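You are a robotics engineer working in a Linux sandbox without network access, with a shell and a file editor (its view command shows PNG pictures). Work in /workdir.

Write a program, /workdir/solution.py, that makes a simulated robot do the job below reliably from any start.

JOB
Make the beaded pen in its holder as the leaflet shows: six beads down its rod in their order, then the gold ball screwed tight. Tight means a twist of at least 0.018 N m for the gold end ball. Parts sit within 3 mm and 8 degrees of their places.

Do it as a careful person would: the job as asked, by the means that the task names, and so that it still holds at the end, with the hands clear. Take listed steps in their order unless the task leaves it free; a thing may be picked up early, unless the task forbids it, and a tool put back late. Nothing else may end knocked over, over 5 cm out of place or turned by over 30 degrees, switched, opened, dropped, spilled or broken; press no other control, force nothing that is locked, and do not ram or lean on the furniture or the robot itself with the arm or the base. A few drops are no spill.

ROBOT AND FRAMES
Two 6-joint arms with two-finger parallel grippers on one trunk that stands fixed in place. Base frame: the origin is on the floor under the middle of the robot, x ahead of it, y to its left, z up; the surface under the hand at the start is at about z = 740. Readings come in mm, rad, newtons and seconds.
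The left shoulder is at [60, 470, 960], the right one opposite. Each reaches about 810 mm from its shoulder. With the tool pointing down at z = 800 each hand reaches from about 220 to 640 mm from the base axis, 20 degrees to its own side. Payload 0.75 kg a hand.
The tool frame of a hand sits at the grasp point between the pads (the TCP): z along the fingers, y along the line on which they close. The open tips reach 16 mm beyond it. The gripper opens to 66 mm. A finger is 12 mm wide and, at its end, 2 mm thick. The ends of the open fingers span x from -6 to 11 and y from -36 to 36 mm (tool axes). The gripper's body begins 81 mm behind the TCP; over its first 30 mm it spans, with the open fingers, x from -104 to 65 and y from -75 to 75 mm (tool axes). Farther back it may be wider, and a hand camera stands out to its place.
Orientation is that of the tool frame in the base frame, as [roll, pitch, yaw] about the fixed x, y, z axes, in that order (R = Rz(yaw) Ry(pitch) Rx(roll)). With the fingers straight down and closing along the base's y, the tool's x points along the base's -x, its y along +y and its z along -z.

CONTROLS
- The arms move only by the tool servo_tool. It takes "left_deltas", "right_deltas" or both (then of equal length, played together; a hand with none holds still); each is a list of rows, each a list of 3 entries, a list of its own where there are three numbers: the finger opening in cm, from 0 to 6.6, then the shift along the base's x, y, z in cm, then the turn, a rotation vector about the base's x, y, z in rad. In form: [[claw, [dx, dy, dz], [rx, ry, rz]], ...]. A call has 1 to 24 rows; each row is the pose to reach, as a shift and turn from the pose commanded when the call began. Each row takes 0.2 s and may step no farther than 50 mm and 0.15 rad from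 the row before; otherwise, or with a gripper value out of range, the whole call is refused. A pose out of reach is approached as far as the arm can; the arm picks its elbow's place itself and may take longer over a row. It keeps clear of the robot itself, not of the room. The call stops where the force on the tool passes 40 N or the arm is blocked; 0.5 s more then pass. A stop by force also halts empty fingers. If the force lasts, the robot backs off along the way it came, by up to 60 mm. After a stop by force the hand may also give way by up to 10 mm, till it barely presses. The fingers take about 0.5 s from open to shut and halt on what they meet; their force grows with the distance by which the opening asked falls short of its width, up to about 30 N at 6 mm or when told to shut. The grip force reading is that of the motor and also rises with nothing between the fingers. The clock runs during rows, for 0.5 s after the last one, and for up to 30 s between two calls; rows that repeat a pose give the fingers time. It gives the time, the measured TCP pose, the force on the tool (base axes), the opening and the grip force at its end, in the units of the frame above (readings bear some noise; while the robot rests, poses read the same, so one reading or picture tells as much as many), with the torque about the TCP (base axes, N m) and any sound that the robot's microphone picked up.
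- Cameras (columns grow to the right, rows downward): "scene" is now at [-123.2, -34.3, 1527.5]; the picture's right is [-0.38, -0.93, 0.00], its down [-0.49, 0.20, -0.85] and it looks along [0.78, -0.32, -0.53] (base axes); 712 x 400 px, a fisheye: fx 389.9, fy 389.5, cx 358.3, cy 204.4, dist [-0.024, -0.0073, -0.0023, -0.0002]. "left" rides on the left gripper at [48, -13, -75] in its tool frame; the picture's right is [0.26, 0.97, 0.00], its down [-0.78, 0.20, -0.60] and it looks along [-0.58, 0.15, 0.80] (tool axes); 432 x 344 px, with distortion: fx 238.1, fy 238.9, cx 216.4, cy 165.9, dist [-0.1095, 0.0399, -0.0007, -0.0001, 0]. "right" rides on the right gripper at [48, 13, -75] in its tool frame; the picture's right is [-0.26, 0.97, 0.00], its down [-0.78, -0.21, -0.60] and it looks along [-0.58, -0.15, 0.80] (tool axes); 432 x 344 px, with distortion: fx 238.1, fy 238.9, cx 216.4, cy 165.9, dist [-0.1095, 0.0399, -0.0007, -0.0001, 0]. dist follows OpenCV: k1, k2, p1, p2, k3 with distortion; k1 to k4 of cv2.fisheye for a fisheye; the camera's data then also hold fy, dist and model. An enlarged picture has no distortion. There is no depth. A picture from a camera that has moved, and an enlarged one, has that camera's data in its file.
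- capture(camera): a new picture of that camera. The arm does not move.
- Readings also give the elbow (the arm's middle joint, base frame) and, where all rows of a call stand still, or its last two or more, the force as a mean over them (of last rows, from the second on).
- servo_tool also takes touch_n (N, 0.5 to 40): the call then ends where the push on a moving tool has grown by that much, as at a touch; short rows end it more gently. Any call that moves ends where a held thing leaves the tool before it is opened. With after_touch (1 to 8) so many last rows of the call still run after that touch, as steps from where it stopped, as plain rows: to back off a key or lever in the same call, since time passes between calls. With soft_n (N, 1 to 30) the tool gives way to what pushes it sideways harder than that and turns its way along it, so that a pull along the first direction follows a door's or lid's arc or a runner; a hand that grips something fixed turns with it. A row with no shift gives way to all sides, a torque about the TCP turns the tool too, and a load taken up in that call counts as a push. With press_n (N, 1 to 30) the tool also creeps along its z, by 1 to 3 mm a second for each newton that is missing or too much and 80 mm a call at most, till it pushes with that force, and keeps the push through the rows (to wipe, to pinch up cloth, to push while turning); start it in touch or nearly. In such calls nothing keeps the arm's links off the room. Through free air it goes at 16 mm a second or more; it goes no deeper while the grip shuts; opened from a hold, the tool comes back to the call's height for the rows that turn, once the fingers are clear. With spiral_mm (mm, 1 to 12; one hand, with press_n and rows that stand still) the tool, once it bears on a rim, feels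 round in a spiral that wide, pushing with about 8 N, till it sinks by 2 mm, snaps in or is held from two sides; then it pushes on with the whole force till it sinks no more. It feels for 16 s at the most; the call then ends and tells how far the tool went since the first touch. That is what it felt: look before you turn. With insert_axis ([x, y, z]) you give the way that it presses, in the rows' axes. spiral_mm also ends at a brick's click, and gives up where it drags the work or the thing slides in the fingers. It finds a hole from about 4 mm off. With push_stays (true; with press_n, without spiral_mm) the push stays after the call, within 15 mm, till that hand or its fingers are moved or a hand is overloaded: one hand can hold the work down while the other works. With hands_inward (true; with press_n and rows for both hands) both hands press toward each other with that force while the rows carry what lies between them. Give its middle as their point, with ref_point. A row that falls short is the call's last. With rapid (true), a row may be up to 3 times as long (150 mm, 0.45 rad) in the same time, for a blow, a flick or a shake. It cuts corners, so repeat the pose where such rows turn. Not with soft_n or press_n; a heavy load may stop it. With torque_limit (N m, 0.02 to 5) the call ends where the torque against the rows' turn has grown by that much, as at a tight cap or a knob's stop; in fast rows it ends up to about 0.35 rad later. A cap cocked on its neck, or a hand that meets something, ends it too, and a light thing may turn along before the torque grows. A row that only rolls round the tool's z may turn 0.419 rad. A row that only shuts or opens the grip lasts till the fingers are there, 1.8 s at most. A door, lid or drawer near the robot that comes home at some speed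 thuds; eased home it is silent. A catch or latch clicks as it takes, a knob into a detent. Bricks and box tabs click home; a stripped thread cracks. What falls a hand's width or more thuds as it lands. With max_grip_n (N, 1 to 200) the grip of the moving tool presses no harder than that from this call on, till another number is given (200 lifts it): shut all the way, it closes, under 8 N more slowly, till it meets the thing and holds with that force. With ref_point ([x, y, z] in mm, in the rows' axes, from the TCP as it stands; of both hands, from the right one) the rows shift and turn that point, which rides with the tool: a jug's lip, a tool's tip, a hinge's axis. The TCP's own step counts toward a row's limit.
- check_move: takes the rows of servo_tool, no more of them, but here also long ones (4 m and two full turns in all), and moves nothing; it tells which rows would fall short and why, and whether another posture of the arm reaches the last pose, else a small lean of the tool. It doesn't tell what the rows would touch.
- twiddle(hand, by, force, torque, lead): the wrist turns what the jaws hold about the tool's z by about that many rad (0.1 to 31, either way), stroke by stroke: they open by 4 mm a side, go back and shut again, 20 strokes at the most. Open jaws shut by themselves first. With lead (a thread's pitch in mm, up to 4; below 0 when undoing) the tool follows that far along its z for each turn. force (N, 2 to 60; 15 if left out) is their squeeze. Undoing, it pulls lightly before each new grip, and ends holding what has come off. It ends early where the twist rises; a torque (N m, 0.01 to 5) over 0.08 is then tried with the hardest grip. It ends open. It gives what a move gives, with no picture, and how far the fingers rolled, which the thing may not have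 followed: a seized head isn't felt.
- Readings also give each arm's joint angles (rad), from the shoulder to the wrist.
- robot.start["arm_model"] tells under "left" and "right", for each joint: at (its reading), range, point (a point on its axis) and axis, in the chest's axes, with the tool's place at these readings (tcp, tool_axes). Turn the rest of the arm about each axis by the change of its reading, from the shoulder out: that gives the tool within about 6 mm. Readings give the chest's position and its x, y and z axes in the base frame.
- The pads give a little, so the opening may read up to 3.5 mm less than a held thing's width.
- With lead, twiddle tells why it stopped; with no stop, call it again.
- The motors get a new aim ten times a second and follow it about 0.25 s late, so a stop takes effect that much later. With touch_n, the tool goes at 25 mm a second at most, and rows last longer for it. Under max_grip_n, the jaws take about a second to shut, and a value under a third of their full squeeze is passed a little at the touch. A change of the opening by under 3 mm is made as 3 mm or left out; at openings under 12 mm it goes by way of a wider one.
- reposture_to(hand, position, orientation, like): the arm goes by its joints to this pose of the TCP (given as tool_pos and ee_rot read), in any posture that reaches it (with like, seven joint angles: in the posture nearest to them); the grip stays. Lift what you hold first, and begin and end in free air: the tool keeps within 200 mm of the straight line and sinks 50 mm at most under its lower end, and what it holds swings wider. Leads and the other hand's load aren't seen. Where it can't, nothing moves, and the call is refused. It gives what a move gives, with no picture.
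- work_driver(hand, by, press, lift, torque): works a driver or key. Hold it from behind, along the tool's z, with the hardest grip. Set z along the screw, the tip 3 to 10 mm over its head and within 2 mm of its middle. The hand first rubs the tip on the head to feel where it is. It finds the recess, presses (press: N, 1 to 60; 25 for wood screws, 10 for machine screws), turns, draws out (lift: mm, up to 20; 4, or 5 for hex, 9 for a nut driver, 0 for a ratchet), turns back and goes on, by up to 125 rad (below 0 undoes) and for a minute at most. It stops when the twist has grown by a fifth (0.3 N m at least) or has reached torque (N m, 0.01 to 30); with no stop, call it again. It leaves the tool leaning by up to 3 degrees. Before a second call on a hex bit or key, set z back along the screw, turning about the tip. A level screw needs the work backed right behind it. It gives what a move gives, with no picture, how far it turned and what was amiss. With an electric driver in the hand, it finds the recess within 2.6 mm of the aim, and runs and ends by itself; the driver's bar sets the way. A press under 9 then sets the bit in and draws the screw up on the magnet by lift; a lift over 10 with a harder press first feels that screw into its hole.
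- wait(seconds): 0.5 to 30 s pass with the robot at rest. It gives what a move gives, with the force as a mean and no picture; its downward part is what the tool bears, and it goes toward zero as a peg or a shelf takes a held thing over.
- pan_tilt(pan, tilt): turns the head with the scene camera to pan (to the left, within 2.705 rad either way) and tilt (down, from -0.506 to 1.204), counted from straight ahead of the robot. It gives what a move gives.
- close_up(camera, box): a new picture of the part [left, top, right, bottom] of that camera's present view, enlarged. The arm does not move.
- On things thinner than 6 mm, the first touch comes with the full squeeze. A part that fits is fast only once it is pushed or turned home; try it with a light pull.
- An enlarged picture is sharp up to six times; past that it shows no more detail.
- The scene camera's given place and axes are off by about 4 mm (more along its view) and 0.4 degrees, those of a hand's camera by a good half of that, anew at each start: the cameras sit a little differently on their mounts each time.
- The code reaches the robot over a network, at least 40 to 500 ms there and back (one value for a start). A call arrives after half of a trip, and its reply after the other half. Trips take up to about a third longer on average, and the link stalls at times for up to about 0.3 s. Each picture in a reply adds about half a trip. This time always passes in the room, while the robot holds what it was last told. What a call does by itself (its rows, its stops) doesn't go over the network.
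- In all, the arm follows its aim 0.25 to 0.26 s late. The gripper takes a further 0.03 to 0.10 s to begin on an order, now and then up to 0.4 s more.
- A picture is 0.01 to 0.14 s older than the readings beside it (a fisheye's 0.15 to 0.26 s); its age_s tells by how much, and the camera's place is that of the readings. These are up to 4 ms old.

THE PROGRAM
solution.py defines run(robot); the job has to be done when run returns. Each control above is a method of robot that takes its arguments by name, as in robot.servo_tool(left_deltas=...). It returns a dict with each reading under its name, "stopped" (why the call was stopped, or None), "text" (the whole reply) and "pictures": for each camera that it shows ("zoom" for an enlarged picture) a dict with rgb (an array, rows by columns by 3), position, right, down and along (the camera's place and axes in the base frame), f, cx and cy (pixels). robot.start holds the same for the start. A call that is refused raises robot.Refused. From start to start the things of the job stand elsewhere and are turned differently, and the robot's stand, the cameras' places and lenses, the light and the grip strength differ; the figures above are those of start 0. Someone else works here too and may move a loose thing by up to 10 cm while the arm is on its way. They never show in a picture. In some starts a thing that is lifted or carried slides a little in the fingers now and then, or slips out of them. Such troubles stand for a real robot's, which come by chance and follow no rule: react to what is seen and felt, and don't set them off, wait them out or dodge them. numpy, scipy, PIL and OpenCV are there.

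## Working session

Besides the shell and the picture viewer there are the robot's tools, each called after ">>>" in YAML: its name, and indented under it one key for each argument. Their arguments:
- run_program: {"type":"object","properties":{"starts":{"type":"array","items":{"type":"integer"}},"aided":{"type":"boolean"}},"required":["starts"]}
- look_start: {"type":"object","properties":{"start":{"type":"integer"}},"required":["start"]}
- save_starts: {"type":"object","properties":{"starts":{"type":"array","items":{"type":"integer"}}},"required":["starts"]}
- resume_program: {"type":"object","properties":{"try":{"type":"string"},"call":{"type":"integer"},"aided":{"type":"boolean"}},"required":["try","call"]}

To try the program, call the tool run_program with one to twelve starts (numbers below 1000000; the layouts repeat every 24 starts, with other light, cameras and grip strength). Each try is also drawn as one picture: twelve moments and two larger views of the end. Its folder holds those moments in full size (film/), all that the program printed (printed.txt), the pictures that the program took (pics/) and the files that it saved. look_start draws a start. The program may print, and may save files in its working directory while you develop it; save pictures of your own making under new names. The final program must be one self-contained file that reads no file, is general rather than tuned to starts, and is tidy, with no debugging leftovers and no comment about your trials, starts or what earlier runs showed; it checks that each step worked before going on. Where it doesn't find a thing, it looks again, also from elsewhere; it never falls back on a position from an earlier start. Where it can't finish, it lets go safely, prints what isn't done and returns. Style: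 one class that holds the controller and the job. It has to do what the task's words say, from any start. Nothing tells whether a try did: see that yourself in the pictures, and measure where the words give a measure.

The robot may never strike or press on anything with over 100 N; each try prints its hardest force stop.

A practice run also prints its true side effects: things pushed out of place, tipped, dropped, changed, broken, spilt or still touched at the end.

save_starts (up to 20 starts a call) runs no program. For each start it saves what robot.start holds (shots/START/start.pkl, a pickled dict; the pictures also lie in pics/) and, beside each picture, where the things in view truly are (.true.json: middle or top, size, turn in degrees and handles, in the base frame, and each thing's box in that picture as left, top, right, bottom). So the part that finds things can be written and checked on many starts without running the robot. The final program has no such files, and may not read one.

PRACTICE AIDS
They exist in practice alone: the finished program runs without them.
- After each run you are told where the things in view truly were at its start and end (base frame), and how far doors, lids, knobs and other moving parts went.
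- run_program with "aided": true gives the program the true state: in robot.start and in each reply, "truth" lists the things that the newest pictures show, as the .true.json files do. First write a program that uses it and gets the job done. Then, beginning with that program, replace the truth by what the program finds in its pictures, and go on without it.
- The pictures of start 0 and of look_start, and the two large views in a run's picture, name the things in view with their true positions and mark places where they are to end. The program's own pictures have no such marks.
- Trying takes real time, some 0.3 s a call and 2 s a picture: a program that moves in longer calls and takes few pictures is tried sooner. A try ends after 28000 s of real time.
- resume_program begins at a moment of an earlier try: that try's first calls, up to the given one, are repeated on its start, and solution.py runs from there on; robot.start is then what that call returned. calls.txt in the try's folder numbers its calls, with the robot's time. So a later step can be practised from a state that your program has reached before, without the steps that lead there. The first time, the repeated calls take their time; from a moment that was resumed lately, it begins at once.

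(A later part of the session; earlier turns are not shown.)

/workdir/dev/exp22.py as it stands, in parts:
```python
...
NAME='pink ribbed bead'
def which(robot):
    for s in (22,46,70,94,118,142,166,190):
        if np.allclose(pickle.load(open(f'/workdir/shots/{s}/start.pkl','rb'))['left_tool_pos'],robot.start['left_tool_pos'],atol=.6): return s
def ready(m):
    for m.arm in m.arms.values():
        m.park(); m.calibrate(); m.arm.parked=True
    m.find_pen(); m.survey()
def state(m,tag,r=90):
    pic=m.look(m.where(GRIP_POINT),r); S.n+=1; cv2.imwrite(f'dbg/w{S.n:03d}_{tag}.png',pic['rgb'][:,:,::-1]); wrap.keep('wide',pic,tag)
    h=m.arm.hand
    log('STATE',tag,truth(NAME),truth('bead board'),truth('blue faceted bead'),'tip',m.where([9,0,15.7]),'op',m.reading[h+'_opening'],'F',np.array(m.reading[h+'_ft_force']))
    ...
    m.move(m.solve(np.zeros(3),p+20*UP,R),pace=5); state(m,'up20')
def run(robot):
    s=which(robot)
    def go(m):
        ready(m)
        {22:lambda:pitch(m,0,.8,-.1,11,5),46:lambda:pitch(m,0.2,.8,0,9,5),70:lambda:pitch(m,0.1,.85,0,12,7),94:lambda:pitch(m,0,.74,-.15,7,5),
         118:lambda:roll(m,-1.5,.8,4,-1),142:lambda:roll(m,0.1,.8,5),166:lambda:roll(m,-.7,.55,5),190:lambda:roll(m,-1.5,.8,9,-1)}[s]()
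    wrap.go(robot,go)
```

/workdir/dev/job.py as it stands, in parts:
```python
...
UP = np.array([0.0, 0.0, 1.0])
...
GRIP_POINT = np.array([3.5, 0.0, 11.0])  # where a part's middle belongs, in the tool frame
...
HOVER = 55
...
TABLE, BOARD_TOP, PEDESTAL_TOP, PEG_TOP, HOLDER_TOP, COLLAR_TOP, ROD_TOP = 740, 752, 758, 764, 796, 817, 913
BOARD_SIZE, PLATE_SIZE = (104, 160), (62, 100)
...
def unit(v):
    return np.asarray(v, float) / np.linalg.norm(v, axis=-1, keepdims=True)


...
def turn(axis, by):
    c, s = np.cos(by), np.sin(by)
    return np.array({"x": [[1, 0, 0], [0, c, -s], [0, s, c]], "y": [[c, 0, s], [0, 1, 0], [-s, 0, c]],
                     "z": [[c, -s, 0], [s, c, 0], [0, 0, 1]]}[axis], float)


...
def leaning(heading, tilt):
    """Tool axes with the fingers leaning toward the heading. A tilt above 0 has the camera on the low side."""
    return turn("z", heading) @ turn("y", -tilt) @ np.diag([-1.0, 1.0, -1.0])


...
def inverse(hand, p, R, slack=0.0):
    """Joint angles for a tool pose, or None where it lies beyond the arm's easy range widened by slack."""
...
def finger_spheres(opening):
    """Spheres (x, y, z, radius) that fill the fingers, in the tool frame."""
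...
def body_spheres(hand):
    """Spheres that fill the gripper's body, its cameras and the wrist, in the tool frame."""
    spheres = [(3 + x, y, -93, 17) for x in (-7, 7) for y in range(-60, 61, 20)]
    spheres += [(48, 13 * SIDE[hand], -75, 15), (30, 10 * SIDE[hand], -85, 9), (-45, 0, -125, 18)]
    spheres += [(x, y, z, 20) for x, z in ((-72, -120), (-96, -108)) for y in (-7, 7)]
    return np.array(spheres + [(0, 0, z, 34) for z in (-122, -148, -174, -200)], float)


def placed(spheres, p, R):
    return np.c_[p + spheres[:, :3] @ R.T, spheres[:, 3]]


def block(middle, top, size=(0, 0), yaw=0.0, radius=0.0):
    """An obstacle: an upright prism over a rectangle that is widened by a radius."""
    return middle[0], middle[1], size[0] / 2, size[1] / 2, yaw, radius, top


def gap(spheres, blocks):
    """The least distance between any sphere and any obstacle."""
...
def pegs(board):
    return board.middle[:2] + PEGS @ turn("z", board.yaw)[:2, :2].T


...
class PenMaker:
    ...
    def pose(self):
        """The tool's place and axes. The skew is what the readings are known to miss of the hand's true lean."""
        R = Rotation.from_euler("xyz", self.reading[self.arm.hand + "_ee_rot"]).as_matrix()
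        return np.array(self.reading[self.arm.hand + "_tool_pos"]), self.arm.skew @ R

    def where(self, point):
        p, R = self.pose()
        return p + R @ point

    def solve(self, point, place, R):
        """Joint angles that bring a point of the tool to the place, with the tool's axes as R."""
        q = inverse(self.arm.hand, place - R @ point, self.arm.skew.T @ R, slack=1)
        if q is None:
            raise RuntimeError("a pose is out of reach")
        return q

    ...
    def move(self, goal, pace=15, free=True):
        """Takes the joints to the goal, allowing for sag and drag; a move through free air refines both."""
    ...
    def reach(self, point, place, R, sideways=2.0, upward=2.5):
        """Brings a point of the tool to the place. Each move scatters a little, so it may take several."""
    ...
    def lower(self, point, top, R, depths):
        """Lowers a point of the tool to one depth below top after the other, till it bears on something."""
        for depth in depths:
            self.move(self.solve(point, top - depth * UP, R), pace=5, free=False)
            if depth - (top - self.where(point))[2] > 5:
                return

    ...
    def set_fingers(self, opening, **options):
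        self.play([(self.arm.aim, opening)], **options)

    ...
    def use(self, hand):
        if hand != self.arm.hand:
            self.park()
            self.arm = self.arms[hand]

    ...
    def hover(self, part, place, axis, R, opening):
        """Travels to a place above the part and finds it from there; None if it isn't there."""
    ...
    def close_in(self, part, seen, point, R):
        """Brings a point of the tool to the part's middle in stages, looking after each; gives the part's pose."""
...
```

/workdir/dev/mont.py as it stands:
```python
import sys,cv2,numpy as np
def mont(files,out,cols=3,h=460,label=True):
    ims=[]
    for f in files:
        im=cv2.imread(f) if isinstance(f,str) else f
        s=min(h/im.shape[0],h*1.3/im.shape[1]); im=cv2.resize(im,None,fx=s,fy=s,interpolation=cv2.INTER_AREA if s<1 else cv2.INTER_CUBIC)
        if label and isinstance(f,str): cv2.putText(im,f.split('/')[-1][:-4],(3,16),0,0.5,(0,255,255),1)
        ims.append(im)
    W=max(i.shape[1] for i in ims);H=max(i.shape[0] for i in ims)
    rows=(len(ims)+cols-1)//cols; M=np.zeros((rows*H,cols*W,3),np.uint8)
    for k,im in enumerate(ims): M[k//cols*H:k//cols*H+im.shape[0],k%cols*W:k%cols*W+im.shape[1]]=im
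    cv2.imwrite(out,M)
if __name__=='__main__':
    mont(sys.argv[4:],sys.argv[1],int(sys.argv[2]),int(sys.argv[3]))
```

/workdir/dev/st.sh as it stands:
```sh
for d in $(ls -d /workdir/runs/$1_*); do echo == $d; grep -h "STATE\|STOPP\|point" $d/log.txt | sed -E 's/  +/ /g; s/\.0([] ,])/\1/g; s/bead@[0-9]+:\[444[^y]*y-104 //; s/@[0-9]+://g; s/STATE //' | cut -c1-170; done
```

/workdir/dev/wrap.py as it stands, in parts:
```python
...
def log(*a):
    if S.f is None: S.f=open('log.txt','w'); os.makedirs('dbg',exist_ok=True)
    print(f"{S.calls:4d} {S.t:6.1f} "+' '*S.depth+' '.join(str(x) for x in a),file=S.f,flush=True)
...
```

```bash
cd /workdir && sh dev/st.sh 038
```

```text
== /workdir/runs/038_start118
 18 14.2 point [3.5 0 -0.3]
 seen=m.close_in(part,seen,point,R0); state(m,'near')
== /workdir/runs/038_start142
 18 12 point [3.5 0 -0.3]
 26 31.4 near pink[495, 113, 770] t1 y135 blue[534, 198, 765] t0 y-79 tip [493.7 115.5 753] op 38.1 F [-0.9 0.6 2.4]
 29 34.4 down pink[496, 115, 769] t4 y126 blue[534, 198, 765] t0 y-79 tip [494.8 114.5 752.7] op 37.8 F [-1.5 1.1 8.6]
 31 35.7 grip pink[498, 115, 769] t5 y127 blue[536, 199, 765] t0 y-78 tip [496.6 113.3 752.2] op 19.6 F [4.4 -3.2 9.5]
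 33 38 k0.2h2 pink[497, 113, 772] t6 y123 blue[538, 195, 772] t5 y-81 tip [496.7 110.6 755.9] op 19.2 F [1.6 -3 5.7]
 35 40.1 k0.4h3 pink[494, 111, 775] t13 y121 blue[539, 191, 781] t12 y-82 tip [497 106.8 760.7] op 19.2 F [-1.9 -0.6 8.9]
 37 42.4 k0.6h3 pink[495, 110, 778] t23 y121 blue[536, 190, 792] t21 y-81 tip [499.4 103.7 765.1] op 19.2 F [-2.1 -1.9 9.5]
 39 44.8 k0.8h4 pink[493, 107, 779] t33 y120 blue[533, 188, 801] t29 y-82 tip [498.4 99 768.6] op 19.2 F [-8.1 1.8 17.9]
 41 47.7 k1.0h3 pink[493, 107, 780] t43 y118 blue[527, 187, 810] t40 y-81 tip [499.1 96.4 771] op 19.2 F [-9.1 0.9 15.6]
 43 51.1 up10 pink[497, 118, 780] t42 y118 blue[532, 198, 811] t41 y-83 tip [503.7 107.6 771.6] op 18.9 F [1.5 -4.8 -1.3]
 45 53.2 up22 pink[497, 125, 785] t42 y118 blue[535, 205, 812] t40 y-88 tip [504.1 115.3 775.8] op 18.9 F [2.4 -2.4 -4]
== /workdir/runs/038_start166
 18 13.3 point [3.5 0 -0.3]
 26 32.1 near pink[495, 113, 770] t0 y137 blue[534, 198, 765] t0 y-79 tip [498 112.8 753.6] op 38.1 F [-0.7 0.4 2.1]
 30 37 down pink[496, 115, 769] t5 y127 blue[534, 198, 765] t0 y-79 tip [500.3 110.8 752] op 37.8 F [-2.4 1.2 8.8]
 32 38.6 grip pink[500, 113, 769] t4 y129 blue[536, 197, 765] t0 y-77 tip [500.8 110.6 752] op 20 F [-4 3.7 7.3]
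 34 41.1 k0.2h1 pink[500, 113, 769] t6 y129 blue[536, 197, 766] t0 y-77 tip [501.6 109.1 753.5] op 20.2 F [0.9 -2.2 5.6]
 36 43 k0.4h2 pink[500, 113, 769] t7 y129 blue[536, 197, 766] t0 y-77 tip [502.4 107.1 755.2] op 20.5 F [0.3 -1.9 6.3]
 38 45 k0.6h3 pink[501, 113, 770] t9 y129 blue[537, 196, 766] t0 y-77 tip [503.1 105.1 756.9] op 21 F [0.1 -1.1 6.1]
 40 46.9 k0.8h3 pink[503, 114, 770] t11 y130 blue[538, 196, 766] t0 y-77 tip [505.2 103.6 758.7] op 21.4 F [-0.5 -2.3 4]
 42 48.9 k1.0h4 pink[505, 113, 771] t9 y132 blue[541, 196, 766] t0 y-77 tip [507.3 101.1 760.6] op 21.8 F [0.4 -1.6 1.5]
 44 51 up10 pink[502, 118, 774] t7 y132 blue[545, 198, 767] t1 y-81 tip [504.2 105.4 763.7] op 21.4 F [3.5 -3.5 -4.5]
 46 53.3 up22 pink[500, 119, 785] t8 y123 blue[556, 191, 771] t6 y-90 tip [503.2 107.1 773.4] op 20.2 F [2.1 -3.2 -3.5]
== /workdir/runs/038_start190
 18 14.7 point [3.5 0 -0.3]
 27 37.5 near pink[495, 113, 770] t0 y137 blue[534, 198, 765] t0 y-79 tip [488.6 107.3 753.6] op 38 F [4.8 -3.5 -1.6]
 31 43.8 down pink[496, 116, 769] t6 y127 blue[534, 198, 765] t0 y-79 tip [489.7 105.7 752.1] op 38.6 F [-5.3 5 10.5]
 33 50.1 grip pink[499, 110, 769] t2 y123 blue[538, 195, 766] t0 y-79 tip [491.9 104 752.1] op 20.5 F [-5.4 2.7 7.1]
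 35 53.1 k0.2h2 pink[500, 110, 769] t6 y121 blue[547, 190, 765] t0 y-84 tip [492.4 101.8 753.2] op 19.9 F [-0.2 -0.6 8.6]
 37 55.4 k0.4h3 pink[501, 110, 769] t10 y121 blue[548, 190, 765] t0 y-84 tip [493 99.8 754.3] op 20.9 F [-0.1 -0.5 6.2]
 39 57.8 k0.6h3 pink[505, 108, 769] t14 y122 blue[550, 189, 765] t0 y-83 tip [495.1 97.4 755.1] op 21.3 F [-0.4 0.6 3.5]
 41 60.1 k0.8h4 pink[507, 108, 769] t18 y122 blue[551, 188, 765] t0 y-83 tip [495.6 95.7 756.1] op 22 F [-3.8 4.1 11.2]
 43 62.2 k1.0h3 pink[508, 107, 769] t22 y122 blue[552, 187, 765] t0 y-82 tip [494.9 94.4 756.6] op 22 F [-3.1 3.2 8.7]
 45 65.2 up10 pink[504, 109, 777] t23 y117 blue[557, 183, 769] t4 y-90 tip [490.8 95.8 765.1] op 22.2 F [4.8 -3.1 -5.1]
 47 67.7 up22 pink[504, 109, 788] t25 y117 blue[558, 181, 773] t8 y-90 tip [490.6 96.1 776.2] op 22 F [1.1 -0.1 -5.3]
== /workdir/runs/038_start22
 18 13.5 point [11 0 -9.3]
 29 35.6 near pink[495, 113, 770] t0 y137 blue[534, 198, 765] t0 y-79 tip [506.9 99.6 755.8] op 38 F [-1.9 4.8 2.4]
 32 39.3 down pink[496, 115, 769] t4 y127 blue[534, 198, 765] t0 y-79 tip [508.8 97.9 755.6] op 38.3 F [-3.3 3.9 7.5]
 34 40.9 grip pink[498, 113, 769] t5 y126 blue[537, 196, 765] t0 y-79 tip [510.5 99.5 755.6] op 18.2 F [-4.6 3.8 7.5]
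 36 42.9 k0.2h3 pink[498, 112, 770] t1 y121 blue[537, 196, 765] t0 y-79 tip [511.9 101.1 755.2] op 17.8 F [-4 5.1 11.2]
 38 45.1 k0.4h6 pink[500, 111, 775] t4 y120 blue[538, 196, 767] t3 y-79 tip [512.4 102.3 758.6] op 17.8 F [-2.7 4.2 5.2]
 40 47.7 k0.6h8 pink[500, 110, 775] t6 y119 blue[537, 195, 766] t2 y-78 tip [510.6 103.2 756.9] op 17.8 F [-1.1 5 5.9]
 41 50.7 STOPPED stopped in row 7 (left hand): the held thing left the tool [0.8, -0.8, 0.6] [0.06, 0.05, -0.07] 0.0
 m.move(m.solve(point,c+(h-press)*UP,Rt),pace=5,free=False); state(m,f'k{k:.1f}h{h:.0f}')
== /workdir/runs/038_start46
 18 15 point [9 0 -7.3]
 27 36.7 near pink[495, 114, 769] t3 y136 blue[534, 198, 765] t0 y-79 tip [506.6 101.6 756.2] op 38 F [1.9 -0.7 3]
 30 41 down pink[496, 116, 769] t6 y127 blue[534, 198, 765] t0 y-79 tip [508.4 99.6 756.3] op 38.2 F [-3.4 3.5 6.7]
 32 42.7 grip pink[498, 111, 769] t7 y127 blue[535, 192, 765] t0 y-78 tip [508.8 99.6 756.3] op 18.4 F [-3.3 5.1 5.4]
 34 45.5 k0.2h2 pink[499, 110, 770] t4 y127 blue[535, 192, 765] t0 y-78 tip [508.7 100.3 756.1] op 18.4 F [-0.8 1.7 2.9]
 36 48 k0.4h4 pink[498, 110, 770] t1 y127 blue[535, 192, 765] t0 y-78 tip [506.6 101.5 755.4] op 18.4 F [-4.7 6.1 4.4]
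 38 50.3 k0.6h6 pink[498, 109, 771] t1 y126 blue[535, 192, 765] t0 y-78 tip [504.4 103.1 754.5] op 18.5 F [-5 5.6 4]
 40 52.8 k0.8h7 pink[496, 109, 771] t2 y126 blue[535, 191, 765] t0 y-79 tip [500.8 104.1 753.1] op 18.5 F [-4 5.9 2.2]
 42 55.2 k1.0h7 pink[495, 108, 771] t2 y125 blue[534, 190, 765] t0 y-79 tip [497.7 104.2 752.1] op 18.5 F [-4.7 4.8 2.1]
 44 58.2 up10 pink[489, 104, 778] t2 y126 blue[528, 188, 768] t3 y-78 tip [491.2 100.7 758.6] op 18.5 F [2.5 -0.8 -3.1]
 46 61 up22 pink[489, 103, 791] t2 y126 blue[527, 186, 773] t8 y-76 tip [490.3 101 770.6] op 18.5 F [0.9 -0.8 -4]
== /workdir/runs/038_start70
 18 12.5 point [12 0 -12]
 26 30.2 near pink[495, 113, 770] t0 y137 blue[534, 198, 765] t0 y-79 tip [511.5 100.6 756.5] op 38 F [0.1 -0.2 2]
 29 33.5 down pink[496, 115, 769] t4 y127 blue[534, 198, 765] t0 y-79 tip [514.2 98.2 756] op 38 F [-3.1 3.4 4.8]
 31 34.8 grip pink[497, 110, 769] t5 y128 blue[533, 194, 765] t0 y-77 tip [514.9 98.6 756] op 16.8 F [-1.8 1.5 6.1]
 33 37 k0.2h4 pink[501, 109, 775] t5 y126 blue[536, 193, 767] t4 y-77 tip [518.5 99 759.6] op 17.2 F [-3.5 2.8 6.6]
 34 39.6 STOPPED stopped in row 5 (left hand): the held thing left the tool [-1.8, 2.3, 1.1] [-0.05, -0.06, 0] 0.0
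 m.move(m.solve(point,c+(h-press)*UP,Rt),pace=5,free=False); state(m,f'k{k:.1f}h{h:.0f}')
== /workdir/runs/038_start94
 18 10.9 point [7 0 -4.1]
 27 28.4 near pink[495, 114, 770] t1 y136 blue[534, 198, 765] t0 y-79 tip [501.7 100.4 755.9] op 37.9 F [2.5 -3.8 -1.1]
 30 31.4 down pink[496, 115, 769] t4 y127 blue[534, 198, 765] t0 y-79 tip [503.8 99.6 755.8] op 38.4 F [-5.1 4.9 8.8]
 32 32.5 grip pink[497, 114, 769] t5 y126 blue[536, 197, 765] t0 y-78 tip [505 100.5 755.8] op 19 F [-3.4 4.3 7.2]
 34 34.3 k0.2h2 pink[498, 114, 770] t3 y120 blue[536, 197, 765] t0 y-78 tip [505.8 102.7 755.2] op 18.6 F [-5.6 4.2 6.6]
 36 36 k0.4h3 pink[499, 114, 772] t4 y117 blue[537, 197, 766] t2 y-78 tip [506.2 104.7 756.7] op 18.5 F [-2.7 3.6 4.6]
 38 38 k0.6h4 pink[498, 113, 771] t3 y116 blue[536, 197, 766] t0 y-78 tip [502.7 106.3 753.9] op 18.6 F [-2.3 4.6 3.6]
 40 40.1 k0.8h4 pink[497, 112, 771] t4 y116 blue[534, 196, 766] t0 y-78 tip [498.7 107.2 752] op 18.6 F [-3.8 5 3.8]
 42 42 k1.0h4 pink[500, 111, 778] t9 y115 blue[534, 195, 768] t5 y-77 tip [499.1 106.7 757.8] op 18.6 F [-3.5 5.4 7.2]
 44 44.4 up10 pink[490, 110, 780] t11 y115 blue[527, 194, 768] t7 y-78 tip [489 106.4 759.9] op 18.6 F [7.7 -4.1 -2.2]
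 46 46.5 up22 pink[488, 108, 792] t11 y115 blue[528, 189, 772] t11 y-81 tip [486.5 104.4 771.7] op 18.6 F [-0.5 0.4 -3.1]
```

```bash
cd /workdir
cat > /tmp/two.py <<'E'
import sys; sys.path.insert(0,'/workdir/dev')
from job import *
np.set_printoptions(precision=2,suppress=True)
pen=np.array([475,-40,745.]); board=Record(middle=np.array([512,166,752.]),yaw=np.radians(11))
blocks=[block(pen,TABLE,radius=2000),block(pen,HOLDER_TOP,radius=20),block(pen,ROD_TOP+14,radius=12),block(board.middle,BOARD_TOP,BOARD_SIZE,board.yaw),*[block(p,PEG_TOP,radius=5) for p in pegs(board)],block((534,198),774,radius=10.5),block((480,255),758,radius=10)]
bead=np.array([495,113,770.])
def spheres(h,p,R,op): return placed(np.vstack([finger_spheres(op),body_spheres(h)]),p,R)
def apart(a,b): return (np.linalg.norm(a[:,None,:3]-b[:,:3],axis=2)-a[:,3:]-b[:,3]).min()
for puller,holder in (('right','left'),('left','right')):
    P=[]
    for h,t in product(np.arange(48)*np.pi/24,np.radians((22,27,32,37,42,47))):
        R=leaning(h,t); p=bead-R@GRIP_POINT; q=inverse(puller,p,R,.3); hi=inverse(puller,p+HOVER*unit(UP-R[:,2]),R)
        if q is None or hi is None: continue
        c=gap(placed(body_spheres(puller),p,R),blocks)
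        if c>5: P.append((q[2],np.degrees(h),np.degrees(t),c,q,p,R))
    print(puller,len(P))
    P.sort(key=lambda x:-x[0])
    for x in P[:8]: print('  ',np.array(x[:4]),x[4])
    H=[]
    for bx,by,h,t,r in product(range(-40,41,10),range(-70,31,10),np.arange(24)*np.pi/12,(.3,.45,.6,.74,.85),range(4)):
        spot=board.middle+turn('z',board.yaw)@[bx,by,0]; R=leaning(h,t)@turn('z',r*np.pi/2); p=spot-R@[3.5,0,16]
        q=inverse(holder,p,R)
        if q is None or q[2]<.62: continue
        if gap(placed(body_spheres(holder),p,R),blocks)<12: continue
        if gap(placed(finger_spheres(0),p,R),blocks[4:]+[block(bead,781,radius=12)])<5: continue
        ratio=max(79/(52-bx),129/(80-by),25/(52+bx),31/(80+by))
        H.append((ratio,bx,by,np.degrees(h),t,r,q,spheres(holder,p,R,0)))
    print(holder,len(H)); H.sort(key=lambda x:x[0])
    for x in P[:3]:
        sp=np.vstack([spheres(puller,x[5]+k*UP,x[6],38) for k in (0,25)]); n=0
        for y in H:
            if (a:=apart(sp,y[-1]))>12:
                print('   pull',np.array(x[1:3]),'hold',np.array(y[:6]),y[6],round(a)); n+=1
                if n>3: break
E
time python3 /tmp/two.py
```

```text
right 4
   [ 0.81 52.5  47.   26.81] [ 0.93  1.15  0.81 -0.03  0.36  0.04]
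   [ 0.8  60.   47.   13.93] [ 0.9   1.15  0.8   0.29  0.39 -0.37]
   [ 0.79 45.   47.   24.94] [ 0.97  1.16  0.79 -0.34  0.4   0.44]
   [ 0.73 37.5  47.   27.87] [ 1.    1.19  0.73 -0.54  0.5   0.73]
left 3982
   pull [52.5 47. ] hold [  1.17 -20.   -30.   240.     0.74   1.  ] [0.39 1.04 1.05 0.77 1.28 2.69] 13
   pull [52.5 47. ] hold [  1.17 -20.   -30.   240.     0.74   3.  ] [ 0.39  1.07  0.99  0.77  1.3  -0.43] 13
   pull [52.5 47. ] hold [  1.27 -10.   -30.   225.     0.3    1.  ] [0.53 1.03 0.9  0.3  1.3  2.79] 12
   pull [52.5 47. ] hold [  1.27 -10.   -30.   225.     0.3    2.  ] [0.53 1.05 0.86 0.3  1.32 1.22] 14
   pull [60. 47.] hold [  1.17 -20.   -30.   240.     0.6    1.  ] [0.43 0.99 1.08 0.64 1.21 2.77] 13
   pull [60. 47.] hold [  1.17 -20.   -30.   240.     0.6    3.  ] [ 0.44  1.02  1.03  0.64  1.23 -0.35] 13
   pull [60. 47.] hold [  1.17 -20.   -30.   240.     0.74   1.  ] [0.39 1.04 1.05 0.77 1.28 2.69] 15
   pull [60. 47.] hold [  1.17 -20.   -30.   240.     0.74   3.  ] [ 0.39  1.07  0.99  0.77  1.3  -0.43] 15
   pull [45. 47.] hold [  1.27 -10.   -30.   210.     0.3    2.  ] [0.54 1.15 0.67 0.26 1.48 1.02] 12
   pull [45. 47.] hold [  1.27 -10.   -30.   225.     0.3    2.  ] [0.53 1.05 0.86 0.3  1.32 1.22] 13
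   pull [45. 47.] hold [  1.27 -10.   -30.   225.     0.45   1.  ] [0.48 1.09 0.81 0.43 1.4  2.72] 16
   pull [45. 47.] hold [  1.27 -10.   -30.   225.     0.45   2.  ] [0.48 1.12 0.76 0.43 1.42 1.16] 16
left 147
   [  1.8  337.5   47.    41.11] [ 0.79  0.69  1.8  -1.96  0.31  2.26]
   [  1.78 300.    47.    32.43] [ 0.56  0.7   1.78  1.81  0.36 -2.18]
   [  1.75 345.    47.    41.11] [ 0.83  0.71  1.75 -1.69  0.41  2.12]
   [  1.74 337.5   42.    49.13] [ 0.78  0.68  1.74 -1.49  0.26  1.78]
   [  1.73 292.5   47.    27.75] [ 0.52  0.72  1.73  1.59  0.46 -2.07]
   [  1.73 300.    42.    39.71] [ 0.58  0.69  1.73  1.42  0.31 -1.77]
   [  1.7  345.    42.    49.13] [ 0.82  0.7   1.7  -1.35  0.37  1.77]
   [  1.7  307.5   37.    50.06] [ 0.62  0.68  1.7   0.89  0.22 -1.12]
right 11
real	0m12.604s
user	0m12.089s
sys	0m0.211s
```

```bash
cd /workdir && python3 - <<'E'
s=open('dev/exp22.py').read()
a=s.index('def run(robot)')
s=s[:a]+'''def two(m,press,grip,twist=0):
    item=m.items[NAME]; part=item.part; m.use('left')
    R=leaning(np.radians(240),0.7)@turn('z',1.5*np.pi); off=np.array([10,33,-18.]); tip=np.array([3.5,0,16])
    seen=m.hover(part,item.place,UP,R,40)
    spot=seen.centre+off; m.move(m.solve(tip,spot+25*UP,R)); m.set_fingers(0,max_grip_n=5); m.reach(tip,spot+12*UP,R); state(m,'above')
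    m.lower(tip,spot+12*UP,R,range(8,30,3)); state(m,'touch')
    m.move(m.solve(tip,m.where(tip)-press*UP,m.pose()[1]),pace=5,free=False); state(m,'press')
    m.arm=m.arms['right']; R=leaning(np.radians(52.5),np.radians(47))
    seen=m.hover(part,item.place,UP,R,36)
    seen=m.close_in(part,seen,GRIP_POINT-[0,0,3],R); state(m,'near')
    m.set_fingers(0,max_grip_n=grip); state(m,'grip'); c=m.where(GRIP_POINT); R=m.pose()[1]
    for k,rise in enumerate((8,16,24,32,40,50)):
        m.move(m.solve(GRIP_POINT,c+rise*UP,turn('z',twist*(-1)**k)@R),pace=4,free=False); state(m,f'up{rise}')
        log('STATE   left',np.array(m.reading['left_tool_pos']),np.array(m.reading['left_ft_force']))
        if m.where(GRIP_POINT)[2]-c[2]>22: break
def run(robot):
    s=which(robot)
    def go(m):
        ready(m)
        {22:lambda:two(m,15,200),46:lambda:two(m,25,200),70:lambda:two(m,20,200,.15),94:lambda:two(m,10,20)}[s]()
    wrap.go(robot,go)
'''
open('dev/exp22.py','w').write(s)
E
```

```text
(no output)
```

>>> run_program:
  starts: [22,46,70,94]
  aided: true

```text
start 22: the program ran to its end; ended at 52 s after 36 calls; force stops 0; side effects: pen board left is still touched; picture: runs/039_start22/film.png
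truly, at the start (base frame, mm): teal faceted bead middle [400.0, 269.0, 747.0], turned 72.0 degrees; black flat bead middle [478.0, -219.0, 763.0], turned -104.0 degrees; pink ribbed bead middle [495.0, 113.0, 770.0], turned 137.0 degrees; yellow flat bead middle [430.0, -179.0, 763.0], turned -104.0 degrees; purple round bead middle [480.0, 255.0, 748.0], turned -12.0 degrees; gold end ball middle [513.0, -80.0, 748.0], turned -61.0 degrees; red round bead middle [404.0, -284.0, 766.0], turned -104.0 degrees; green ribbed bead middle [465.0, -271.0, 769.0], turned -104.0 degrees; bead board middle [444.0, -238.0, 752.0], turned -104.0 degrees; pink pen blank middle [475.0, -40.0, 829.0], turned -90.0 degrees; brown supply box middle [560.0, -540.0, 767.0], turned -94.0 degrees; bead board middle [512.0, 166.0, 752.0], turned -79.0 degrees; blue faceted bead middle [534.0, 198.0, 765.0], turned -79.0 degrees
truly, at the end (base frame, mm): teal faceted bead middle [400.0, 269.0, 747.0], turned 72.0 degrees; pink ribbed bead middle [494.0, 133.0, 764.0], turned 165.0 degrees; yellow flat bead middle [430.0, -179.0, 763.0], turned -104.0 degrees; purple round bead middle [480.0, 255.0, 748.0], turned -12.0 degrees; bead board middle [512.0, 166.0, 752.0], turned -78.0 degrees; blue faceted bead middle [534.0, 198.0, 765.0], turned -78.0 degrees; pink pen blank middle [475.0, -40.0, 829.0], turned -90.0 degrees; white supply box middle [550.0, 460.0, 767.0], turned -87.0 degrees; bead board middle [444.0, -238.0, 752.0], turned -104.0 degrees; leaflet middle [816.0, -68.0, 873.0], turned -102.0 degrees; green ribbed bead middle [465.0, -271.0, 769.0], turned -104.0 degrees; brown supply box middle [820.0, 480.0, 790.0], turned -85.0 degrees
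tate(m,'near')
  File "/workdir/dev/wrap.py", line 80, in w
    try: r=fn(self,*a,**k)
           ~~^^^^^^^^^^^^^
  File "/workdir/dev/job.py", line 1011, in close_in
    self.reach(point, seen.centre + rise * UP, R, 1.3 + rise / 8, 1.5 + rise / 6)
    ~~~~~~~~~~^^^^^^^^^^^^^^^^^^^^^^^^^^^^^^^^^^^^^^^^^^^^^^^^^^^^^^^^^^^^^^^^^^^
  File "/workdir/dev/job.py", line 744, in reach
    self.move(self.solve(point, place, R))
              ~~~~~~~~~~^^^^^^^^^^^^^^^^^
  File "/workdir/dev/job.py", line 698, in solve
    raise RuntimeError("a pose is out of reach")
RuntimeError: a pose is out of reach

calls 36 t 52 cpu 11

start 46: the program ran to its end; ended at 56 s after 35 calls; force stops 0; side effects: pen board left is still touched; picture: runs/039_start46/film.png
truly, at the start (base frame, mm): white round bead middle [584.0, -184.0, 749.0], turned 129.0 degrees; teal faceted bead middle [400.0, 269.0, 747.0], turned 72.0 degrees; black flat bead middle [478.0, -219.0, 763.0], turned -104.0 degrees; pink ribbed bead middle [495.0, 113.0, 770.0], turned 137.0 degrees; yellow flat bead middle [430.0, -179.0, 763.0], turned -104.0 degrees; pink pen blank middle [475.0, -40.0, 829.0], turned -90.0 degrees; bead board middle [512.0, 166.0, 752.0], turned -79.0 degrees; red round bead middle [404.0, -284.0, 766.0], turned -104.0 degrees; blue faceted bead middle [534.0, 198.0, 765.0], turned -79.0 degrees; green ribbed bead middle [465.0, -271.0, 769.0], turned -104.0 degrees; bead board middle [444.0, -238.0, 752.0], turned -104.0 degrees
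truly, at the end (base frame, mm): teal faceted bead middle [400.0, 269.0, 747.0], turned 72.0 degrees; black flat bead middle [478.0, -219.0, 763.0], turned -104.0 degrees; pink ribbed bead middle [499.0, 153.0, 764.0], turned -115.0 degrees; yellow flat bead middle [430.0, -179.0, 763.0], turned -104.0 degrees; purple round bead middle [480.0, 255.0, 748.0], turned -12.0 degrees; bead board middle [513.0, 165.0, 752.0], turned -78.0 degrees; blue faceted bead middle [535.0, 197.0, 765.0], turned -78.0 degrees; white supply box middle [550.0, 460.0, 767.0], turned -87.0 degrees; bead board middle [444.0, -238.0, 752.0], turned -104.0 degrees; leaflet middle [816.0, -68.0, 873.0], turned -102.0 degrees; brown supply box middle [820.0, 480.0, 790.0], turned -85.0 degrees
tate(m,'near')
  File "/workdir/dev/wrap.py", line 80, in w
    try: r=fn(self,*a,**k)
           ~~^^^^^^^^^^^^^
  File "/workdir/dev/job.py", line 1011, in close_in
    self.reach(point, seen.centre + rise * UP, R, 1.3 + rise / 8, 1.5 + rise / 6)
    ~~~~~~~~~~^^^^^^^^^^^^^^^^^^^^^^^^^^^^^^^^^^^^^^^^^^^^^^^^^^^^^^^^^^^^^^^^^^^
  File "/workdir/dev/job.py", line 744, in reach
    self.move(self.solve(point, place, R))
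              ~~~~~~~~~~^^^^^^^^^^^^^^^^^
  File "/workdir/dev/job.py", line 698, in solve
    raise RuntimeError("a pose is out of reach")
RuntimeError: a pose is out of reach

calls 35 t 55 cpu 11

start 70: the program ran to its end; ended at 50 s after 35 calls; force stops 0; side effects: pen board left is still touched; pen bead pink is still touched; picture: runs/039_start70/film.png
truly, at the start (base frame, mm): white round bead middle [584.0, -184.0, 749.0], turned 129.0 degrees; teal faceted bead middle [400.0, 269.0, 747.0], turned 72.0 degrees; black flat bead middle [478.0, -219.0, 763.0], turned -104.0 degrees; pink ribbed bead middle [495.0, 113.0, 770.0], turned 137.0 degrees; yellow flat bead middle [430.0, -179.0, 763.0], turned -104.0 degrees; pink pen blank middle [475.0, -40.0, 829.0], turned -90.0 degrees; bead board middle [512.0, 166.0, 752.0], turned -79.0 degrees; blue faceted bead middle [534.0, 198.0, 765.0], turned -79.0 degrees; red round bead middle [404.0, -284.0, 766.0], turned -104.0 degrees; green ribbed bead middle [465.0, -271.0, 769.0], turned -104.0 degrees; bead board middle [444.0, -238.0, 752.0], turned -104.0 degrees
truly, at the end (base frame, mm): teal faceted bead middle [400.0, 269.0, 747.0], turned 72.0 degrees; pink ribbed bead middle [497.0, 150.0, 764.0], turned -112.0 degrees; yellow flat bead middle [430.0, -179.0, 763.0], turned -104.0 degrees; purple round bead middle [480.0, 255.0, 748.0], turned -12.0 degrees; bead board middle [512.0, 166.0, 752.0], turned -79.0 degrees; blue faceted bead middle [534.0, 198.0, 765.0], turned -79.0 degrees; white supply box middle [550.0, 460.0, 767.0], turned -87.0 degrees; bead board middle [444.0, -238.0, 752.0], turned -104.0 degrees; leaflet middle [816.0, -68.0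, 873.0], turned -102.0 degrees; brown supply box middle [820.0, 480.0, 790.0], turned -85.0 degrees
tate(m,'near')
  File "/workdir/dev/wrap.py", line 80, in w
    try: r=fn(self,*a,**k)
           ~~^^^^^^^^^^^^^
  File "/workdir/dev/job.py", line 1011, in close_in
    self.reach(point, seen.centre + rise * UP, R, 1.3 + rise / 8, 1.5 + rise / 6)
    ~~~~~~~~~~^^^^^^^^^^^^^^^^^^^^^^^^^^^^^^^^^^^^^^^^^^^^^^^^^^^^^^^^^^^^^^^^^^^
  File "/workdir/dev/job.py", line 744, in reach
    self.move(self.solve(point, place, R))
              ~~~~~~~~~~^^^^^^^^^^^^^^^^^
  File "/workdir/dev/job.py", line 698, in solve
    raise RuntimeError("a pose is out of reach")
RuntimeError: a pose is out of reach

calls 35 t 49 cpu 14

start 94: the program ran to its end; ended at 46 s after 37 calls; force stops 0; side effects: pen board left is still touched; picture: runs/039_start94/film.png
truly, at the start (base frame, mm): teal faceted bead middle [400.0, 269.0, 747.0], turned 73.0 degrees; pink ribbed bead middle [495.0, 113.0, 770.0], turned 137.0 degrees; yellow flat bead middle [431.0, -179.0, 763.0], turned -104.0 degrees; pink pen blank middle [475.0, -40.0, 829.0], turned -90.0 degrees; bead board middle [512.0, 166.0, 752.0], turned -79.0 degrees; blue faceted bead middle [534.0, 198.0, 765.0], turned -79.0 degrees; red round bead middle [404.0, -284.0, 766.0], turned -104.0 degrees; green ribbed bead middle [465.0, -271.0, 769.0], turned -104.0 degrees; bead board middle [444.0, -238.0, 752.0], turned -104.0 degrees; brown supply box middle [560.0, -540.0, 767.0], turned -94.0 degrees
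truly, at the end (base frame, mm): teal faceted bead middle [400.0, 269.0, 747.0], turned 73.0 degrees; pink ribbed bead middle [492.0, 136.0, 763.0], turned 149.0 degrees; yellow flat bead middle [431.0, -179.0, 763.0], turned -104.0 degrees; purple round bead middle [480.0, 255.0, 748.0], turned -12.0 degrees; bead board middle [512.0, 166.0, 752.0], turned -78.0 degrees; blue faceted bead middle [534.0, 198.0, 765.0], turned -78.0 degrees; white supply box middle [550.0, 460.0, 767.0], turned -87.0 degrees; bead board middle [444.0, -238.0, 752.0], turned -104.0 degrees; leaflet middle [816.0, -68.0, 873.0], turned -102.0 degrees; brown supply box middle [820.0, 480.0, 790.0], turned -85.0 degrees
}[s]()
                                                                                           ~~~^^^^^^^^^
  File "/workdir/dev/exp22.py", line 57, in two
    seen=m.close_in(part,seen,GRIP_POINT-[0,0,3],R); state(m,'near')
  File "/workdir/dev/wrap.py", line 80, in w
    try: r=fn(self,*a,**k)
           ~~^^^^^^^^^^^^^
  File "/workdir/dev/job.py", line 1012, in close_in
    seen = self.follow(part, seen, 5 + rise / 4)
  File "/workdir/dev/job.py", line 1001, in follow
    raise RuntimeError("the part is no longer where it was seen")
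RuntimeError: the part is no longer where it was seen

calls 37 t 45 cpu 10
```

```bash
cd /workdir && sh dev/st.sh 039
```

```text
== /workdir/runs/039_start22
 26 36.5 above pink[495, 113, 770] t0 y137 blue[534, 198, 765] t0 y-79 tip [497.1 148.3 755.8] op 0 F [5.6 -1.6 -2.2]
 31 42.7 touch pink[496, 115, 769] t4 y127 blue[534, 198, 765] t0 y-79 tip [497.4 145.7 746.2] op 0 F [2.3 0.6 8.4]
 33 45.3 press pink[496, 116, 769] t7 y127 blue[534, 198, 765] t0 y-79 tip [499.9 141.7 745.9] op 0 F [-4.8 5.4 12.5]
 self.reach(point, seen.centre + rise * UP, R, 1.3 + rise / 8, 1.5 + rise / 6)
 self.move(self.solve(point, place, R))
== /workdir/runs/039_start46
 25 37.9 above pink[495, 113, 770] t0 y137 blue[534, 198, 765] t0 y-79 tip [496.5 149.4 755.6] op 0 F [0 0.7 1.7]
 30 44.7 touch pink[496, 115, 769] t5 y127 blue[534, 198, 765] t0 y-79 tip [498.2 147.3 746.2] op 0 F [-1.5 1.4 9.1]
 32 48 press pink[496, 117, 768] t9 y128 blue[534, 198, 765] t0 y-79 tip [504.9 138.9 745.3] op 0 F [-0.8 1.9 18.9]
 self.reach(point, seen.centre + rise * UP, R, 1.3 + rise / 8, 1.5 + rise / 6)
 self.move(self.solve(point, place, R))
== /workdir/runs/039_start70
 25 35.2 above pink[495, 113, 770] t0 y137 blue[534, 198, 765] t0 y-79 tip [496.8 149.3 754.3] op 0.3 F [-5.9 4.3 2.9]
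 30 40.6 touch pink[496, 115, 769] t5 y126 blue[534, 198, 765] t0 y-79 tip [498.3 146.8 746.3] op 0 F [2.2 1.6 8.4]
 32 43.2 press pink[497, 117, 768] t8 y127 blue[534, 198, 765] t0 y-79 tip [502.8 141.7 745.8] op 0 F [-6 5.4 15.9]
 self.reach(point, seen.centre + rise * UP, R, 1.3 + rise / 8, 1.5 + rise / 6)
 self.move(self.solve(point, place, R))
== /workdir/runs/039_start94
 25 30.4 above pink[495, 113, 770] t0 y137 blue[534, 198, 765] t0 y-79 tip [497.1 150.8 754.7] op 0 F [-6.1 2.9 3.3]
 30 35.8 touch pink[496, 115, 769] t5 y127 blue[534, 198, 765] t0 y-79 tip [498 148 745.7] op 0 F [-6.6 5.3 10.4]
 32 37.5 press pink[496, 116, 769] t7 y127 blue[534, 198, 765] t0 y-79 tip [500.3 144.2 745.5] op 0 F [-5.4 4.5 9.8]
```

```bash
cd /workdir && for s in 22 46 94; do grep -v "move\|Traceback\|File\|\^\|^    " runs/039_start$s/log.txt | sed -n '6,22p' | sed -E 's/  +/ /g' | cut -c1-170; echo; done; cd runs/039_start46/dbg; ls; python3 /workdir/dev/mont.py /tmp/m.png 4 300 w*.png $(ls *.jpg | tail -2) ../../039_start94/dbg/0*.jpg
```

```text
 9 9.9 = set_fingers 36 -> 36.0 F=[2.2 0.8 -1.4] M=-0.010
 11 11.5 = set_fingers 16 -> 15.8 F=[-0.7 1.0 -1.0] M=-0.025
 12 11.5 fingers [-3.0 1.3 5.6] [-0.4 -0.1 -0.0] 0.87
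 18 13.5 = survey pen=[476.0 -48.0] boards=2 blac[481 -229 763]0.82 gree[466 -281 768]0.80 red [404 -293 766]0.78 blue[541 191 765]0.78 whit[588 -195 748]0.78 purp[487 24
 21 28.4 recog #1 pink d=[-10.3 6.7 -6.1] tool=[15.5 20.4 65.8] axis=[-1.6 -3.1]+ sc=0.58 hole=0.51 0.4s
 23 34.1 = set_fingers 0 -> 0.0 F=[1.7 -1.2 0.5] M=-0.034
 26 36.5 STATE above pink@26:[495.0, 113.0, 770.0] t0 y137 bead@26:[444.0, -238.0, 752.0] t0 y-104 blue@26:[534.0, 198.0, 765.0] t0 y-79 tip [497.1 148.3 755.8] op 0.0 F 
 26 36.5 > lower l [3.5 0.0 16.0] [501.0 145.7 756.4] R range(8, 30, 3)
 30 42.7 = lower went=[1.0 -2.9 -10.4]
 31 42.7 STATE touch pink@31:[496.0, 115.0, 769.0] t4 y127 bead@31:[444.0, -238.0, 752.0] t0 y-104 blue@31:[534.0, 198.0, 765.0] t0 y-79 tip [497.4 145.7 746.2] op 0.0 F 
 33 45.3 STATE press pink@33:[496.0, 116.0, 769.0] t7 y127 bead@33:[444.0, -238.0, 752.0] t0 y-104 blue@33:[534.0, 198.0, 765.0] t0 y-79 tip [499.9 141.7 745.9] op 0.0 F 
 36 51.7 recog #5 pink d=[-8.8 35.8 3.5] tool=[4.3 28.9 72.8] axis=[29.2 -60.3]- sc=0.65 hole=0.32 2.2s
 36 51.7 > close_in r pink . [3.5 0.0 8.0] R
 36 51.7 RAISE RuntimeError('a pose is out of reach')
RuntimeError: a pose is out of reach


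 9 10.9 = set_fingers 36 -> 36.0 F=[1.4 1.6 0.5] M=-0.060
 11 12.7 = set_fingers 16 -> 16.0 F=[1.4 0.0 -1.5] M=-0.072
 12 12.7 fingers [-1.1 0.9 -0.2] [0.1 0.1 -0.1] 0.94
 18 15.0 = survey pen=[478.0 -46.0] boards=2 gree[472 -280 768]0.80 purp[482 252 748]0.79 blac[487 -227 763]0.78 red [410 -293 766]0.78 blue[538 195 766]0.77 whit[593 -19
 21 30.6 recog #1 pink d=[-9.0 3.0 -6.6] tool=[13.3 20.0 67.1] axis=[-2.0 -2.7]+ sc=0.59 hole=0.56 0.4s
 23 36.7 = set_fingers 0 -> 0.0 F=[0.3 -0.1 0.3] M=-0.009
 25 37.9 STATE above pink@25:[495.0, 113.0, 770.0] t0 y137 bead@25:[444.0, -238.0, 752.0] t0 y-104 blue@25:[534.0, 198.0, 765.0] t0 y-79 tip [496.5 149.4 755.6] op 0.0 F 
 25 37.9 > lower l [3.5 0.0 16.0] [501.1 145.5 755.9] R range(8, 30, 3)
 29 44.7 = lower went=[1.8 -1.1 -9.8]
 30 44.7 STATE touch pink@30:[496.0, 115.0, 769.0] t5 y127 bead@30:[444.0, -238.0, 752.0] t0 y-104 blue@30:[534.0, 198.0, 765.0] t0 y-79 tip [498.2 147.3 746.2] op 0.0 F 
 32 48.0 STATE press pink@32:[496.0, 117.0, 768.0] t9 y128 bead@32:[444.0, -238.0, 752.0] t0 y-104 blue@32:[534.0, 198.0, 765.0] t0 y-79 tip [504.9 138.9 745.3] op 0.0 F 
 35 55.0 recog #5 pink d=[-1.9 44.6 4.4] tool=[-2.7 27.4 81.2] axis=[19.1 -4.0]+ sc=0.72 hole=0.58 2.2s
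 35 55.0 > close_in r pink . [3.5 0.0 8.0] R
 35 55.0 RAISE RuntimeError('a pose is out of reach')
RuntimeError: a pose is out of reach


 9 8.4 = set_fingers 36 -> 36.0 F=[0.9 0.5 -0.8] M=-0.016
 11 9.5 = set_fingers 16 -> 16.0 F=[1.7 0.7 -0.4] M=-0.030
 12 9.5 fingers [2.2 -0.0 1.7] [0.1 0.2 -0.2] 0.95
 18 10.9 = survey pen=[476.0 -42.0] boards=2 purp[481 253 749]0.81 gree[469 -275 768]0.80 red [407 -287 767]0.79 blac[483 -221 763]0.78 blue[536 197 766]0.78 whit[589 -18
 21 24.3 recog #1 pink d=[-7.3 2.0 -7.2] tool=[10.8 18.4 68.3] axis=[-1.9 -3.4]+ sc=0.59 hole=0.56 0.4s
 23 29.4 = set_fingers 0 -> 0.0 F=[-4.1 0.3 1.6] M=0.017
 25 30.4 STATE above pink@25:[495.0, 113.0, 770.0] t0 y137 bead@25:[444.0, -238.0, 752.0] t0 y-104 blue@25:[534.0, 198.0, 765.0] t0 y-79 tip [497.1 150.8 754.7] op 0.0 F 
 25 30.4 > lower l [3.5 0.0 16.0] [501.1 146.6 755.3] R range(8, 30, 3)
 29 35.8 = lower went=[1.6 -1.6 -9.7]
 30 35.8 STATE touch pink@30:[496.0, 115.0, 769.0] t5 y127 bead@30:[444.0, -238.0, 752.0] t0 y-104 blue@30:[534.0, 198.0, 765.0] t0 y-79 tip [498.0 148.0 745.7] op 0.0 F 
 32 37.5 STATE press pink@32:[496.0, 116.0, 769.0] t7 y127 bead@32:[444.0, -238.0, 752.0] t0 y-104 blue@32:[534.0, 198.0, 765.0] t0 y-79 tip [500.3 144.2 745.5] op 0.0 F 
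 35 43.5 recog #5 pink d=[-3.1 7.6 6.3] tool=[15.4 6.8 58.4] axis=[2.4 5.4]+ sc=0.70 hole=0.76 0.3s
 35 43.5 > close_in r pink . [3.5 0.0 8.0] R
 37 45.4 track #6 pink NONE
 37 45.4 RAISE RuntimeError('the part is no longer where it was seen')
RuntimeError: the part is no longer where it was seen


001.pkl
001_21_recog_pink.jpg
002.pkl
003.pkl
004.pkl
005.pkl
005_35_recog_pink.jpg
w002_above.png
w003_touch.png
w004_press.png
```

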